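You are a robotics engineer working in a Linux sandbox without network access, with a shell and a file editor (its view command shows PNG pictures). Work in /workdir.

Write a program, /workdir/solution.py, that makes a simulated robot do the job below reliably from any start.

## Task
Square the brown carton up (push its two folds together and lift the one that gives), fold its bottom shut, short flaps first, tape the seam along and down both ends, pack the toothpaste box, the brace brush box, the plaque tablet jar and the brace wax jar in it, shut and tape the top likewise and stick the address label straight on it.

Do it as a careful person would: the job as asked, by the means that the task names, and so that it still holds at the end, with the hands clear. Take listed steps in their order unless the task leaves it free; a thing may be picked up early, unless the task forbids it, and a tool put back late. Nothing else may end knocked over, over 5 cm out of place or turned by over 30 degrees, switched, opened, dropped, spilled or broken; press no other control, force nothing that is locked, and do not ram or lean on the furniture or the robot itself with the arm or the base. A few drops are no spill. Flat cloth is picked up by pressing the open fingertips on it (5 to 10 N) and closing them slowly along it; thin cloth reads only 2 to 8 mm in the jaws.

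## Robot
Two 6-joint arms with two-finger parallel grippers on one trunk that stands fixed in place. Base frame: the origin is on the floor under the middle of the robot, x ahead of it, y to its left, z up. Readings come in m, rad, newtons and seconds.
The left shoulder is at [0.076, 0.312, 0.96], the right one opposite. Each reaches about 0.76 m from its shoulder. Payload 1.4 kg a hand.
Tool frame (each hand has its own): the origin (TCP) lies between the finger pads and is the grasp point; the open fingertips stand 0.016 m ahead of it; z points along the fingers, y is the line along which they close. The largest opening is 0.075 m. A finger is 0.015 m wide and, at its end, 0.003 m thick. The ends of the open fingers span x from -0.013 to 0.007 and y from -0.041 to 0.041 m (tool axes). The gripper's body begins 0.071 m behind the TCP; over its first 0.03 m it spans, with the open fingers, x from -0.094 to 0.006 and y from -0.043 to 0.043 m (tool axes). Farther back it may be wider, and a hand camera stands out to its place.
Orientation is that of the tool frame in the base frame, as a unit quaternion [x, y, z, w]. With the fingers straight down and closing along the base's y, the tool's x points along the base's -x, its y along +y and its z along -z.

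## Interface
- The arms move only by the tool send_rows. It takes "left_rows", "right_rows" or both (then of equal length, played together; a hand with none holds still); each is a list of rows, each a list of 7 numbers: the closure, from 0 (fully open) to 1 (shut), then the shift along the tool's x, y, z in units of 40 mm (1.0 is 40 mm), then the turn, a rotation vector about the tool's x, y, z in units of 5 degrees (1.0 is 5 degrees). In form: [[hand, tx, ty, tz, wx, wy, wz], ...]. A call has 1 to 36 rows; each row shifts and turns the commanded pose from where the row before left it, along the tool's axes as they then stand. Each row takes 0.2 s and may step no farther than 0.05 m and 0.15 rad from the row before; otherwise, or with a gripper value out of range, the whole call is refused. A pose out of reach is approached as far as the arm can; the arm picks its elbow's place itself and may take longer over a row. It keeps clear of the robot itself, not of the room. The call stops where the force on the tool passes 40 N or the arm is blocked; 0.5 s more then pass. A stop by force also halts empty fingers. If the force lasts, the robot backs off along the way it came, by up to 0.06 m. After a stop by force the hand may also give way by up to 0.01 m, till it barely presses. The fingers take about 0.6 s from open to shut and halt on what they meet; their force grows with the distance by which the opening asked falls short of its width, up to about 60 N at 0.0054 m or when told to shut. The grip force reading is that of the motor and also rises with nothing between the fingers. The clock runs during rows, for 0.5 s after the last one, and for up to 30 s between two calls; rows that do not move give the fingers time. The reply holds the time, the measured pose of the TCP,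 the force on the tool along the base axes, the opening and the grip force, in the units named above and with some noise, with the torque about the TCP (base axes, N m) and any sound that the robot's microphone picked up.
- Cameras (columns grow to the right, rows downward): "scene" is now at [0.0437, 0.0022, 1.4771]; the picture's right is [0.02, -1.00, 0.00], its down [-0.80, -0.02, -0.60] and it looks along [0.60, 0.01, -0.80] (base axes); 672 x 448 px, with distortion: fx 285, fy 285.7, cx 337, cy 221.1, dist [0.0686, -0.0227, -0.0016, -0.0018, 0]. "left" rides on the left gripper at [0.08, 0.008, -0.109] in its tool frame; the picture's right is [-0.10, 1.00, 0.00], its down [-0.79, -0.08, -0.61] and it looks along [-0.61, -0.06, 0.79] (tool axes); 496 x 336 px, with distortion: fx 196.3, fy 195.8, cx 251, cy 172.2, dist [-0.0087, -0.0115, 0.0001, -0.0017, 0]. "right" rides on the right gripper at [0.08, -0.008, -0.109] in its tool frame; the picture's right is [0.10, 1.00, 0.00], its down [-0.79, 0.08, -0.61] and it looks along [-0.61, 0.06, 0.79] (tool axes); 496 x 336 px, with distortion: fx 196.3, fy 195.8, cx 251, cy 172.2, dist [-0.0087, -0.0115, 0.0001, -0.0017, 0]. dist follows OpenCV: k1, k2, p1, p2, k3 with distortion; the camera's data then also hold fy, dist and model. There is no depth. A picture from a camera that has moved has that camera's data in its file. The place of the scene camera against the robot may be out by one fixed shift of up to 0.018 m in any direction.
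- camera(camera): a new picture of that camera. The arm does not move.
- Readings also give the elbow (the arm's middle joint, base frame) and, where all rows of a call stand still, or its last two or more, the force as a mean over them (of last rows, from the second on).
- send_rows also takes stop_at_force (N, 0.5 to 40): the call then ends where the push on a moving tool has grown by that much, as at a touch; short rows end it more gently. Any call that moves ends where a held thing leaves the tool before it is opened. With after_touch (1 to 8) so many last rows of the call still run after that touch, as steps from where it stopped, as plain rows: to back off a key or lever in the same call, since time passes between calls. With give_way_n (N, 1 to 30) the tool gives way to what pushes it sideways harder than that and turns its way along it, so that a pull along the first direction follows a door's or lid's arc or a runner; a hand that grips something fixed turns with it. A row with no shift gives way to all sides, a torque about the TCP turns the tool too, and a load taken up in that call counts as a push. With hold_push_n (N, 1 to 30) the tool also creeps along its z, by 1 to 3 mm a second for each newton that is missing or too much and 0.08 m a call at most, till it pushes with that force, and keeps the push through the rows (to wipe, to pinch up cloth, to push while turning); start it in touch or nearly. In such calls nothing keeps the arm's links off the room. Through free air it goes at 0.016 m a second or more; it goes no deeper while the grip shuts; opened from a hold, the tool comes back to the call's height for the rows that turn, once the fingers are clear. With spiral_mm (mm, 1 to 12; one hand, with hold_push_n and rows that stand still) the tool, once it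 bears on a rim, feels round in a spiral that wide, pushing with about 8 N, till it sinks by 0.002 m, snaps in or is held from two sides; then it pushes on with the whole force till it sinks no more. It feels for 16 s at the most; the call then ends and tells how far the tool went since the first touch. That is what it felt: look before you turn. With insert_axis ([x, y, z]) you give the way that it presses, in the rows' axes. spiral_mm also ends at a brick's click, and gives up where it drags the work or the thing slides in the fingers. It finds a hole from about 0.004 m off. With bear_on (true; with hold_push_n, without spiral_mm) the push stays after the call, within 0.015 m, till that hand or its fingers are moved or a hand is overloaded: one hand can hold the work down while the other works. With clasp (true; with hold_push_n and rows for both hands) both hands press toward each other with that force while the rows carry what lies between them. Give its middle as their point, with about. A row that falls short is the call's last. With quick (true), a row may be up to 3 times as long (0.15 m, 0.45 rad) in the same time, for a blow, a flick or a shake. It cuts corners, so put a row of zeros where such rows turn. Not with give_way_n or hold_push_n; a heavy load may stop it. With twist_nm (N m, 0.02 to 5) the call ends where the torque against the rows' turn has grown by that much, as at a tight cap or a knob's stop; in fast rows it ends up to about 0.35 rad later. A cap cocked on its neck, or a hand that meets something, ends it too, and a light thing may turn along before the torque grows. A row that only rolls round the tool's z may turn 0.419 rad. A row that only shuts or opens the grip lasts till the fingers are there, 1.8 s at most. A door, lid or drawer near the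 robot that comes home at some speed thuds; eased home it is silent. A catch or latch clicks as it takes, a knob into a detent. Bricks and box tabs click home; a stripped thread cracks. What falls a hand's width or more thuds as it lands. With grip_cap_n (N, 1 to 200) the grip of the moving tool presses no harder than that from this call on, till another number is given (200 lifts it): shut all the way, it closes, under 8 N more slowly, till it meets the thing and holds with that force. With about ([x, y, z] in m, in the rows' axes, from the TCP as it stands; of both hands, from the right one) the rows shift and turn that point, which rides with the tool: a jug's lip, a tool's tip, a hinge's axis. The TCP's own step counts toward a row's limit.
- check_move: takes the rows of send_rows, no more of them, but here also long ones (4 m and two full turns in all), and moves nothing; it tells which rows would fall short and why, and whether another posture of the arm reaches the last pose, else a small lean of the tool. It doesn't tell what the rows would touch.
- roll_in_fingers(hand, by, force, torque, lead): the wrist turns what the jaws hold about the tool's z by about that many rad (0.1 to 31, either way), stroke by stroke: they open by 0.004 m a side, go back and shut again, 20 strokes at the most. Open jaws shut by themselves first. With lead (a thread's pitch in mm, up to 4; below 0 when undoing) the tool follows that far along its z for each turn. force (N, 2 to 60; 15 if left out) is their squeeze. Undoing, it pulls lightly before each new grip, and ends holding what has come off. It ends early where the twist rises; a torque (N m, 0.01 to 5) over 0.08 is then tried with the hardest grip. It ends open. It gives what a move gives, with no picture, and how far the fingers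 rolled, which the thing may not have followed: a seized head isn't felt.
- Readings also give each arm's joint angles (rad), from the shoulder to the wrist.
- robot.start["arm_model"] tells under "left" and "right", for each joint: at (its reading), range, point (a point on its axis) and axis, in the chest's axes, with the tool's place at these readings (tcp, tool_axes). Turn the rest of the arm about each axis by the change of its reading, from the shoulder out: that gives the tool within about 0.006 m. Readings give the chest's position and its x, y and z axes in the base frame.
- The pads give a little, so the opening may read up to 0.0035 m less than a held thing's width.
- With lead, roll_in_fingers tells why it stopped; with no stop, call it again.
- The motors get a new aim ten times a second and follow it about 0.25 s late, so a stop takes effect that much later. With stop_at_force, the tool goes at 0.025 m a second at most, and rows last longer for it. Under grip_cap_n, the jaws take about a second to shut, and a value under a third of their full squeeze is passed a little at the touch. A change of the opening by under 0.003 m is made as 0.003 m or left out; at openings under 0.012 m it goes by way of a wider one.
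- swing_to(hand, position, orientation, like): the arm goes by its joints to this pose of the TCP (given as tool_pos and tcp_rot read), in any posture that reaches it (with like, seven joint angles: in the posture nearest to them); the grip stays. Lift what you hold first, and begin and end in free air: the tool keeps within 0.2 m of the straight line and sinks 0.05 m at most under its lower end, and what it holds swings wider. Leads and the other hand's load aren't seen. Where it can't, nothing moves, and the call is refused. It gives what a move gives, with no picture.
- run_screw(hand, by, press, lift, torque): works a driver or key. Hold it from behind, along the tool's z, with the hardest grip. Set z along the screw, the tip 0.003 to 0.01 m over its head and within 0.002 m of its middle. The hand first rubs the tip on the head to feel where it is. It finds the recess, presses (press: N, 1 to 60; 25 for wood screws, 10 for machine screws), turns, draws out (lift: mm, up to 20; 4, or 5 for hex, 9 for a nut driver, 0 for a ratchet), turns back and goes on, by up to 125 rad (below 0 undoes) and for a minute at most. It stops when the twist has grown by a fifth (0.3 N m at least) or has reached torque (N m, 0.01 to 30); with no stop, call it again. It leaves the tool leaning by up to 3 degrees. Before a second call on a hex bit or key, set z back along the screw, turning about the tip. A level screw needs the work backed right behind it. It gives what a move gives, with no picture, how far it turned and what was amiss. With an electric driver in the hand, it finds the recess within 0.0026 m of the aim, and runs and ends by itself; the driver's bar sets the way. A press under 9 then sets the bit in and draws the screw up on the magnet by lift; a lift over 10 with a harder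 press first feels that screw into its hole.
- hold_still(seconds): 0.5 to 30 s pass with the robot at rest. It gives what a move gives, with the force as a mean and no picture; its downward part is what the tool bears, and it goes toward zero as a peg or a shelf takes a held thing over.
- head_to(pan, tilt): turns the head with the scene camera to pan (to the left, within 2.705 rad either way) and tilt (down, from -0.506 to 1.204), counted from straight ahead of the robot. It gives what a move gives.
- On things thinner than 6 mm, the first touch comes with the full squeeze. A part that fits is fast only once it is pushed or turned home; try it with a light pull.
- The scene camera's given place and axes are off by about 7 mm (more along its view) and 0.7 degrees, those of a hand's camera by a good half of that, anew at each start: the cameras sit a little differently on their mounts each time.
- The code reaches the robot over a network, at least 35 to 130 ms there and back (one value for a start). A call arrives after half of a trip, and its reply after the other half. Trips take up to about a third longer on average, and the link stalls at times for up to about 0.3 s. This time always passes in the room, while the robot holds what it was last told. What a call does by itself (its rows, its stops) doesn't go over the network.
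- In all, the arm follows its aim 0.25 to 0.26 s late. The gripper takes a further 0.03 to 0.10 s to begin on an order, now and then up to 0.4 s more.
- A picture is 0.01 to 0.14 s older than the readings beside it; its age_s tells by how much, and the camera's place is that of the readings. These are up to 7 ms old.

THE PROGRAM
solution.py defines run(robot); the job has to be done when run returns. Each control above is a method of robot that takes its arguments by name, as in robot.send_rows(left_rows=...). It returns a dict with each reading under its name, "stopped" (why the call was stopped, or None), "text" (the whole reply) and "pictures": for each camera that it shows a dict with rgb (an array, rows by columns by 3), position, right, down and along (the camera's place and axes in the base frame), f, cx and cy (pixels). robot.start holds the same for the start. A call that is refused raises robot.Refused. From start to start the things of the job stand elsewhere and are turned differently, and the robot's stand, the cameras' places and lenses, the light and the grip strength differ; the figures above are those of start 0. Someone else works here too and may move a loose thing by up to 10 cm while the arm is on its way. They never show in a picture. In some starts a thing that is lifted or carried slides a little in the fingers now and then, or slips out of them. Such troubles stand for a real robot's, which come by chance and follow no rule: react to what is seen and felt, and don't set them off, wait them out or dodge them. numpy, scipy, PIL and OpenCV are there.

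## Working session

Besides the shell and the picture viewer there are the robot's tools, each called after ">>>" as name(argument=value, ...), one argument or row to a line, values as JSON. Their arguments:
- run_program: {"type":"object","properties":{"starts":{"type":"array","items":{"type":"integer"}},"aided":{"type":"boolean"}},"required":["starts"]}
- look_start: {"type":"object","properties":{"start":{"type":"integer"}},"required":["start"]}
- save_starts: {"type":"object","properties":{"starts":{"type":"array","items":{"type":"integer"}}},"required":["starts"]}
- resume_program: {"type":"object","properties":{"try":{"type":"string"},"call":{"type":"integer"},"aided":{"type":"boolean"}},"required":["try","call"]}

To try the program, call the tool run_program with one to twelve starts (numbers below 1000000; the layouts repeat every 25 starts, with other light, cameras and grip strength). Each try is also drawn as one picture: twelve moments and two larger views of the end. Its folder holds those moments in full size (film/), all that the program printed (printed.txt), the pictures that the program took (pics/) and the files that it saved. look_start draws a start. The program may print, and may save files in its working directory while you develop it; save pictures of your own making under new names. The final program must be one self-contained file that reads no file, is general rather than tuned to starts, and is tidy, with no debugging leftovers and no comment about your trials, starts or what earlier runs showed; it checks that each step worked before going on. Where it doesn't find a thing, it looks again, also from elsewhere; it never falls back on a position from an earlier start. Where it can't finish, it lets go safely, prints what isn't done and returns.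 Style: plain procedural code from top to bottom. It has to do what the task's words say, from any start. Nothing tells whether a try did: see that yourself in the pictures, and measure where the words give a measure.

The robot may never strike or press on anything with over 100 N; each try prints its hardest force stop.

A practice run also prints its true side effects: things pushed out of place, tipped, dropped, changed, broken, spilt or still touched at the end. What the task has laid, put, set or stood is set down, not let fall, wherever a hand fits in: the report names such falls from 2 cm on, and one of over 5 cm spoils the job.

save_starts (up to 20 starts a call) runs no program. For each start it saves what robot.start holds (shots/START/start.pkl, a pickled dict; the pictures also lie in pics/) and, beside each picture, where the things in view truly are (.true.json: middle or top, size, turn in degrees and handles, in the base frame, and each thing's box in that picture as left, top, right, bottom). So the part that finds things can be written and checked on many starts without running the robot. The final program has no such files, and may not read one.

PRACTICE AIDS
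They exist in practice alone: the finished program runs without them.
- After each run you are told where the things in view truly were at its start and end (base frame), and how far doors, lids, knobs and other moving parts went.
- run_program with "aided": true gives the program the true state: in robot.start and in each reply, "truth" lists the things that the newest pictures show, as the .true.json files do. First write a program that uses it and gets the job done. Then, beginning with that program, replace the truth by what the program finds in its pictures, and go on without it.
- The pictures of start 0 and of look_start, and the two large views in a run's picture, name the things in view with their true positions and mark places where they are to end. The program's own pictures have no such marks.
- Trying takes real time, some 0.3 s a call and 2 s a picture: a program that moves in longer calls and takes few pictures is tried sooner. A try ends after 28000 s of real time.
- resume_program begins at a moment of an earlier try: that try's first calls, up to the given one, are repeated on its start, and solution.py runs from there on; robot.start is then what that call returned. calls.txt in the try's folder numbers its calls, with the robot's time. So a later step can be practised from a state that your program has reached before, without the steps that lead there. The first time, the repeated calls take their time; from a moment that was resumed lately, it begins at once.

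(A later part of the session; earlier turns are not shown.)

```bash
cd /workdir && ls && ls runs | tail -5
```

```text
dev
pics
runs
shots
solution.py
start0
tmp
tools
056_start1
057_start1
058_start1
059_start1
060_start1
```

```bash
cd /workdir && cat dev/lib0.py
```

```text
import json, time, pickle
import numpy as np, cv2
from scipy.spatial.transform import Rotation as Rot

SIDES = ("left", "right")
class S: pass
def unit(v):
    v = np.asarray(v, float); return v / np.linalg.norm(v)
def rot(axis, deg): return Rot.from_rotvec(unit(axis) * np.radians(deg)).as_matrix()
def rz(d): return rot([0,0,1], d)
def frame(z, y):
    z = unit(z); y = np.asarray(y, float); y = unit(y - z * (y @ z))
    return np.column_stack([np.cross(y, z), y, z])
def frame_zx(z, x):
    z = unit(z); x = np.asarray(x, float); x = unit(x - z * (x @ z))
    return np.column_stack([x, np.cross(z, x), z])
DOWN = frame([0,0,-1],[0,1,0])
def V(*a): return np.array(a, float)
def meas(side):
    return np.array(S.last[side + "_tool_pos"]), Rot.from_quat(S.last[side + "_tcp_rot"]).as_matrix()
def force(side): return np.array(S.last[side + "_contact_force"])
SNAP = {}
def snapshot():
    return pickle.dumps({k: v for k, v in vars(S).items() if k not in ("robot", "last", "log", "truth") and not k.startswith("__")})
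def dump():
    SNAP[S.n] = snapshot(); pickle.dump(SNAP, open("snap.pkl", "wb"))
class Counted:
    def __init__(s, r): s._r = r; s.Refused = r.Refused; s.start = r.start
    def __getattr__(s, k):
        f = getattr(s._r, k)
        def g(**kw):
            SNAP[S.n] = snapshot()
            S.n += 1
            return f(**kw)
        return g
def checkpoint(name):
    d = {k: v for k, v in vars(S).items() if k not in ("robot",) and not k.startswith("__")}
    d["last"] = {k: v for k, v in d["last"].items() if k != "pictures"}
    pickle.dump(d, open(f"ck_{name}_{S.n}.pkl", "wb")); print("CHECKPOINT", name, S.n)
def restore(blob):
    import base64, zlib
    for k, v in pickle.loads(zlib.decompress(base64.b64decode(blob))).items():
        if k != "last": setattr(S, k, v)
def begin(robot):
    S.robot = Counted(robot); S.last = robot.start; S.n = 0; S.truth = {}
    S.cmd = {s: meas(s) for s in SIDES}
    S.grip = {s: 0.0 if S.last[s+"_gripper_width"] > 0.07 else 1.0 for s in SIDES}
    S.log = []
    S.model = robot.start.get("arm_model")
    note(robot.start)
    np.set_printoptions(precision=3, suppress=True, linewidth=200)
    if globals().get("BLOB"): restore(BLOB)
def note(r):
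    S.last = {**S.last, **r}
    tr = r.get("truth")
    if tr:
        if isinstance(tr, dict): tr = tr.get("things", [])
        for t in tr: S.truth[t["name"]] = t
    return r
def rows_for(side, path):
    p, R = S.cmd[side]; rows = []
    for q, Q, g in path:
        rows.append([float(g), *(R.T @ (q - p) / 0.04), *(Rot.from_matrix(R.T @ Q).as_rotvec() / np.radians(5))])
        p, R = q, Q
    return [[float(x) for x in r] for r in rows]
def steps_needed(a, b, dp, dr):
    return int(np.ceil(max(np.linalg.norm(b[0] - a[0]) / dp, np.linalg.norm(Rot.from_matrix(a[1].T @ b[1]).as_rotvec()) / dr, 1e-6)))
def between(a, b, f):
    return a[0] + f * (b[0] - a[0]), a[1] @ Rot.from_rotvec(f * Rot.from_matrix(a[1].T @ b[1]).as_rotvec()).as_matrix()
def go(left=None, right=None, dp=0.04, dr=0.14, wait=0, **kw):
    """left/right: list of (p, R, grip) way points (None keeps the value)."""
    ways = {s: w if isinstance(w, list) else [w] for s, w in (("left", left), ("right", right)) if w is not None}
    n = max(len(w) for w in ways.values())
    paths = {s: [] for s in ways}; cur = {s: (*S.cmd[s], S.grip[s]) for s in ways}
    for i in range(n):
        nxt = {}
        for s, w in ways.items():
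            t = tuple(w[min(i, len(w) - 1)]) + (None,) * 2
            nxt[s] = tuple(cur[s][k] if t[k] is None else t[k] for k in range(3))
        m = max(steps_needed(cur[s], nxt[s], dp, dr) for s in ways)
        for s in ways:
            for k in range(1, m + 1):
                paths[s].append((*between(cur[s], nxt[s], k / m), nxt[s][2]))
        cur = nxt
    for s in ways: paths[s] += [paths[s][-1]] * wait
    N = len(paths[s])
    for i in range(0, N, 36):
        args = {s + "_rows": rows_for(s, paths[s][i:i + 36]) for s in ways}
        r = note(S.robot.send_rows(**args, **kw))
        for s in ways:
            e = paths[s][min(i + 36, N) - 1]; S.cmd[s] = e[:2]; S.grip[s] = e[2]
        if not r["stopped"] and "out of reach" not in r["text"]:
            for s in ways: S.log.append((s, S.cmd[s], r[s+"_joint angles"], r[s+"_contact_force"], r[s+"_wrist_torque"], meas(s)))
        if "out of reach" in r["text"]:
            txt(r); S.misses = getattr(S, "misses", 0) + 1
            if S.misses > 2: raise SystemExit("too many out of reach")
            for s in ways: S.cmd[s] = meas(s)
            break
        if r["stopped"]:
            print("STOPPED", r["stopped"]); txt(r)
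            for s in ways: S.cmd[s] = meas(s)
            break
    return r
def show(tag="", sides=SIDES):
    out = f"[{S.n}] {tag}"
    for s in ([sides] if isinstance(sides, str) else sides):
        p, R = meas(s); e = Rot.from_matrix(R @ S.cmd[s][1].T).as_rotvec(degrees=True)
        out += f" | {s[0]} p={np.round(p,3)} e={np.round((p-S.cmd[s][0])*1000).astype(int)} r={np.round(e,1)} F={np.round(force(s),1)} w={S.last[s+'_gripper_width']:.4f}"
    print(out)
def pic(cam, name=None):
    r = note(S.robot.camera(camera=cam)); P = r["pictures"][cam]
    if name:
        pickle.dump({k: v for k, v in r.items()}, open(name + ".pkl", "wb"))
    return P
def look_at(cam_pos, target, side, up):
    """tool pose whose camera at cam_pos looks at target; 'up' ~ tool y."""
    al = unit(V(*target) - V(*cam_pos)); C = frame(al, up)
    s = 1 if side == "left" else -1
    Ct = frame([-0.61, -0.06 * s, 0.79], [-0.10 * s, 1, 0])
    R = C @ Ct.T
    return V(*cam_pos) - R @ V(0.08, 0.008 * s, -0.109), R

def txt(r):
    print("   TXT:", " / ".join(l for l in r["text"].split("\n") if not l.startswith(("left_","right_","chest","head","t:","left joints","right joints"))))
def peek(cam_pos, target, side, up):
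    """target straight along tool z from the camera (clear of the fingers)."""
    s = 1 if side == "left" else -1
    R = frame(V(*target) - V(*cam_pos), up)
    return V(*cam_pos) - R @ V(0.08, 0.008 * s, -0.109), R

def carton_truth(tag=""):
    tr = {t["name"][13:]: t for t in S.last.get("truth", []) if t["name"].startswith("brown carton")}
    out = " ".join(f"{''.join(w[0] for w in k.split()).upper()}={t['now']:.0f}" for k, t in sorted(tr.items()) if "now" in t and abs(t["now"]) >= 1.5 and k != "back wall")
    for k in ("",):
        if k in tr: out += f" |{np.round(V(*tr[k]['centre'])*1000).astype(int)} {tr[k]['yaw']:.0f} {tr[k]['tilt']}"
    print(f"[{S.n}]", tag, out)
def lean(azim, tilt, roll=0):
    """fingers down, leaning so they point 'tilt' deg towards azimuth; roll about own z."""
    return rz(azim) @ rot([0,1,0], -tilt) @ DOWN @ rz(roll)
def tip(p, R, d=0.016):
    return V(*p) - R[:, 2] * d, R

JOINTS = [0, 1, 3, 4, 5, 6]
STIFF = V(80, 80, 80, 10, 10, 10)
CHEST = V(0, 0, 0.96)
def spin(a, t):
    K = np.array([[0, -a[2], a[1]], [a[2], 0, -a[0]], [-a[1], a[0], 0]])
    return np.eye(3) + np.sin(t) * K + (1 - np.cos(t)) * K @ K
def fk(side, q):
    m = S.model[side]; R = np.eye(3); t = np.zeros(3); pts = []; axs = []
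    for k, i in enumerate(JOINTS):
        P = np.array(m["point"][i]); A = unit(m["axis"][i])
        pts.append(R @ P + t + CHEST); axs.append(R @ A)
        Ri = spin(A, q[k] - m["at"][i]); t = t + R @ (P - Ri @ P); R = R @ Ri
    return R @ np.array(m["tcp"]) + t + CHEST, R @ np.array(m["tool_axes"]).T, np.array(pts), np.array(axs)
def limits(side): return np.array([S.model[side]["range"][i] for i in JOINTS])
def ik(side, p, R, q=None):
    L = limits(side); q = V(0, 0.4, 1.6, 0.8, 1.57, 0) if q is None else q.copy()
    for _ in range(60):
        a, Q, pts, axs = fk(side, q)
        e = np.r_[p - a, 0.2 * Rot.from_matrix(R @ Q.T).as_rotvec()]
        if np.linalg.norm(e) < 1e-4: break
        J = np.vstack([np.cross(axs, a - pts).T, 0.2 * axs.T])
        d = J.T @ np.linalg.solve(J @ J.T + 1e-4 * np.eye(6), e)
        q = np.clip(q + d * min(1, 0.4 / np.abs(d).max()), L[:, 0], L[:, 1])
    return q, np.linalg.norm(e)
def loaded(side, p, R, *loads):
    """commanded pose at which the tool stands at (p, R) and exerts the forces (F, point)."""
    q, _ = ik(side, p, R); a, Q, pts, axs = fk(side, q)
    tau = sum(np.cross(axs, at - pts) @ F for F, at in loads)
    b, B, _, _ = fk(side, q + tau / STIFF)
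    return p + b - a, Rot.from_matrix(B @ Q.T @ R).as_matrix()
def press(side, pt, R, F):
    return loaded(side, *tip(pt, R), (V(*F), V(*pt)))
def tipat(s):
    p, R = meas(s); return p + R[:, 2] * 0.016
LIM = np.radians([[-148, 173], [-88, 118], [2, 175], [-88, 88], [2, 178], [-118, 118]])
def arm(side, p, R):
    """analytic IK -> (q, points [J2,J3,J4,wrist], shortfall)"""
    s = 1 if side == "right" else -1
    w = p - 0.1663 * R[:, 2] - 0.044 * R[:, 0]
    foot = np.array([0.06, -0.3 * s, 0.96])
    az = np.arctan2(w[1] - foot[1], w[0] - foot[0])
    e = np.array([np.cos(az), np.sin(az), 0]); n = np.array([-e[1], e[0], 0]); up = np.array([0, 0, 1.0])
    z = R[:, 2]; pitch = np.arctan2(-z[2], z @ e)
    if pitch < -2: pitch += 2 * np.pi
    u = e * np.cos(pitch) - up * np.sin(pitch); down = np.cross(n, u)
    j2 = foot + 0.02 * e; j4 = w - 0.074 * u
    a, b = (j4 - j2) @ e, j4[2] - j2[2]; d = np.hypot(a, b); l1, l2 = 0.264, 0.2523
    short = max(0, d - (l1 + l2))
    bend = np.arccos(np.clip((d * d - l1 * l1 - l2 * l2) / (2 * l1 * l2), -1, 1))
    q2 = np.arctan2(a, b) - np.arctan2(l2 * np.sin(bend), l1 + l2 * np.cos(bend))
    q3 = bend + 0.2402
    q4 = pitch - (q2 + q3 - np.pi / 2)
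    q5 = np.pi / 2 - s * np.arcsin(np.clip(z @ n, -1, 1))
    q6 = s * np.arctan2(R[:, 0] @ np.cross(z, down), R[:, 0] @ down)
    j3 = j2 + l1 * (e * np.sin(q2) + up * np.cos(q2))
    return np.array([s * az, q2, q3, q4, q5, q6]), np.array([j2, j3, j4, w]), short
def margin(side, p, R):
    """smallest room to a limit in degrees (elbow stretch counted too), and its name"""
    q, pts, short = arm(side, p, R)
    m = np.degrees(np.minimum(q - LIM[:, 0], LIM[:, 1] - q)); m[2] = min(m[2], np.degrees(q[2] - 0.2402) - 10 - short * 1000)
    cam = p + R @ np.array([0.088, 0, -0.118]); j4 = pts[2]
    body = min(max(cam[0] - 0.18, cam[2] - 0.88), max(j4[0] - 0.21, j4[2] - 0.92), max(j4[0] - 0.17, j4[2] - 0.96)) * 500
    j = int(np.argmin(m))
    return (body, "body") if body < m[j] else (m[j], f"J{j+1}")

def fk6(side, q):
    s = 1 if side == "right" else -1
    A = spin(V(0,0,1), s*q[0]); n = A[:,1]; Y = V(0,1,0)
    j1 = V(0.06,-0.3*s,0.96); j2 = j1 + A@V(0.02,0,0)
    A2 = A@spin(Y,q[1]); j3 = j2 + A2@V(0,0,0.264)
    A3 = A2@spin(Y,q[2]-np.pi/2); j4 = j3 + A3@V(0.245,0,0.06)
    A4 = A3@spin(Y,q[3]); w = j4 + A4@V(0.074,0,0)
    A5 = A4@spin(V(0,0,-s),q[4]-np.pi/2); A6 = A5@spin(V(s,0,0),q[5])
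    R = A6@np.array([[0,0,1],[0,1,0],[-1,0,0.]])
    return w + 0.1663*R[:,2] + 0.044*R[:,0], R, np.array([j1,j2,j3,j4,w,w]), np.array([V(0,0,s),n,n,n,-s*A4[:,2],s*A5[:,0]])
def loaded(side, p, R, *loads):
    q = arm(side, p, R)[0]; a, Q, pts, axs = fk6(side, q)
    tau = sum(np.cross(axs, at - pts) @ F for F, at in loads)
    b, B, _, _ = fk6(side, q + tau / STIFF)
    return p + b - a, Rot.from_matrix(B @ Q.T @ R).as_matrix()
def gunframe(psi,beta):
    t=rz(psi)@V(1,0,0); z=V(0,0,1); b=np.radians(beta)
    X=-z*np.cos(b)-t*np.sin(b); Y=-t*np.cos(b)+z*np.sin(b)
    return np.column_stack([X,Y,np.cross(X,Y)])
COM = V(0.02,-0.002,-0.004); ROLLER = V(0.141,-0.05,0); WG = 4.0
def gun_cmd(o, Gf, F=None, w=1.0, side="right"):
    """o: roller centre; S.gp/S.gR = tool in gun frame"""
    p = o + Gf @ (S.gp - ROLLER); R = Gf @ S.gR
    loads = [(V(0,0,WG*w), o + Gf @ (COM - ROLLER))] + ([(V(*F), o)] if F is not None else [])
    return loaded(side, p, R, *loads)
def gun_at(side="right"):
    p, R = meas(side); Gf = R @ S.gR.T
    return p + Gf @ (ROLLER - S.gp), Gf
def gun_truth():
    pic("scene"); t = S.truth["red tape gun"]; return t
def swing(left=None, right=None, **kw):
    """joint-space way to each hand's list of poses"""
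    ways = {s: w if isinstance(w, list) else [w] for s, w in (("left", left), ("right", right)) if w is not None}
    cur = {s: S.cmd[s] for s in ways}; out = {s: [] for s in ways}
    for i in range(max(len(w) for w in ways.values())):
        goal = {s: w[min(i, len(w) - 1)] for s, w in ways.items()}
        qs = {s: (arm(s, *cur[s])[0], arm(s, *goal[s][:2])[0]) for s in ways}
        n = int(max(np.abs(b - a).max() for a, b in qs.values()) / 0.1) + 1
        for s, (a, b) in qs.items():
            m = margin(s, *goal[s][:2])
            if m[0] < 0: print("MARGIN", s, m)
            g = goal[s][2] if len(goal[s]) > 2 else None
            out[s] += [(*fk6(s, a + (b - a) * k / n)[:2], g) for k in range(1, n + 1)]; cur[s] = goal[s][:2]
    return go(**out, dp=0.049, dr=0.149, **kw)
def at(side, pt, R, F=None, g=None):
    m = margin(side, *tip(pt, R))
    if m[0] < 0: print("MARGIN", side, m, pt)
    return (*(tip(pt, R) if F is None else press(side, pt, R, F)), g)
REST = {"left": (V(0.24,0.46,1.0), rz(35)@DOWN), "right": (V(0.24,-0.46,1.0), rz(-35)@DOWN)}
def tr(tag=""):
    pic("scene"); carton_truth(f"{tag} {np.round(force('left')).astype(int)}{np.round(force('right')).astype(int)}")
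def clasp_R(side, gam, pitch, roll=0):
    s = 1 if side == "left" else -1; g = np.radians(gam)
    return rot([0,1,0], pitch) @ frame_zx(V(np.sin(g), -s*np.cos(g), 0), -V(np.cos(g), s*np.sin(g), 0)) @ rz(s*roll)

def gun_go(way, dp=0.02, dr=0.1, left=None, **kw):
    """way: list of (roller, Gf, F); straight for the roller"""
    out = []; cur = S.gun
    for w in way if isinstance(way, list) else [way]:
        w = (w[0], w[1], V(*w[2]) if len(w) > 2 else V(0,0,0)); n = max(steps_needed(cur, w, dp, dr), int(np.linalg.norm(w[2] - cur[2]) / 2))
        for k in range(1, n + 1):
            o, Gf = between(cur, w, k / n); out.append(gun_cmd(o, Gf, cur[2] + (w[2] - cur[2]) * k / n))
            m = margin("right", *out[-1])
            if m[0] < 0: print("MARGIN gun", m, o)
        cur = w
    S.gun = cur
    return go(right=out, left=left, dp=0.049, dr=0.149, **kw)
```

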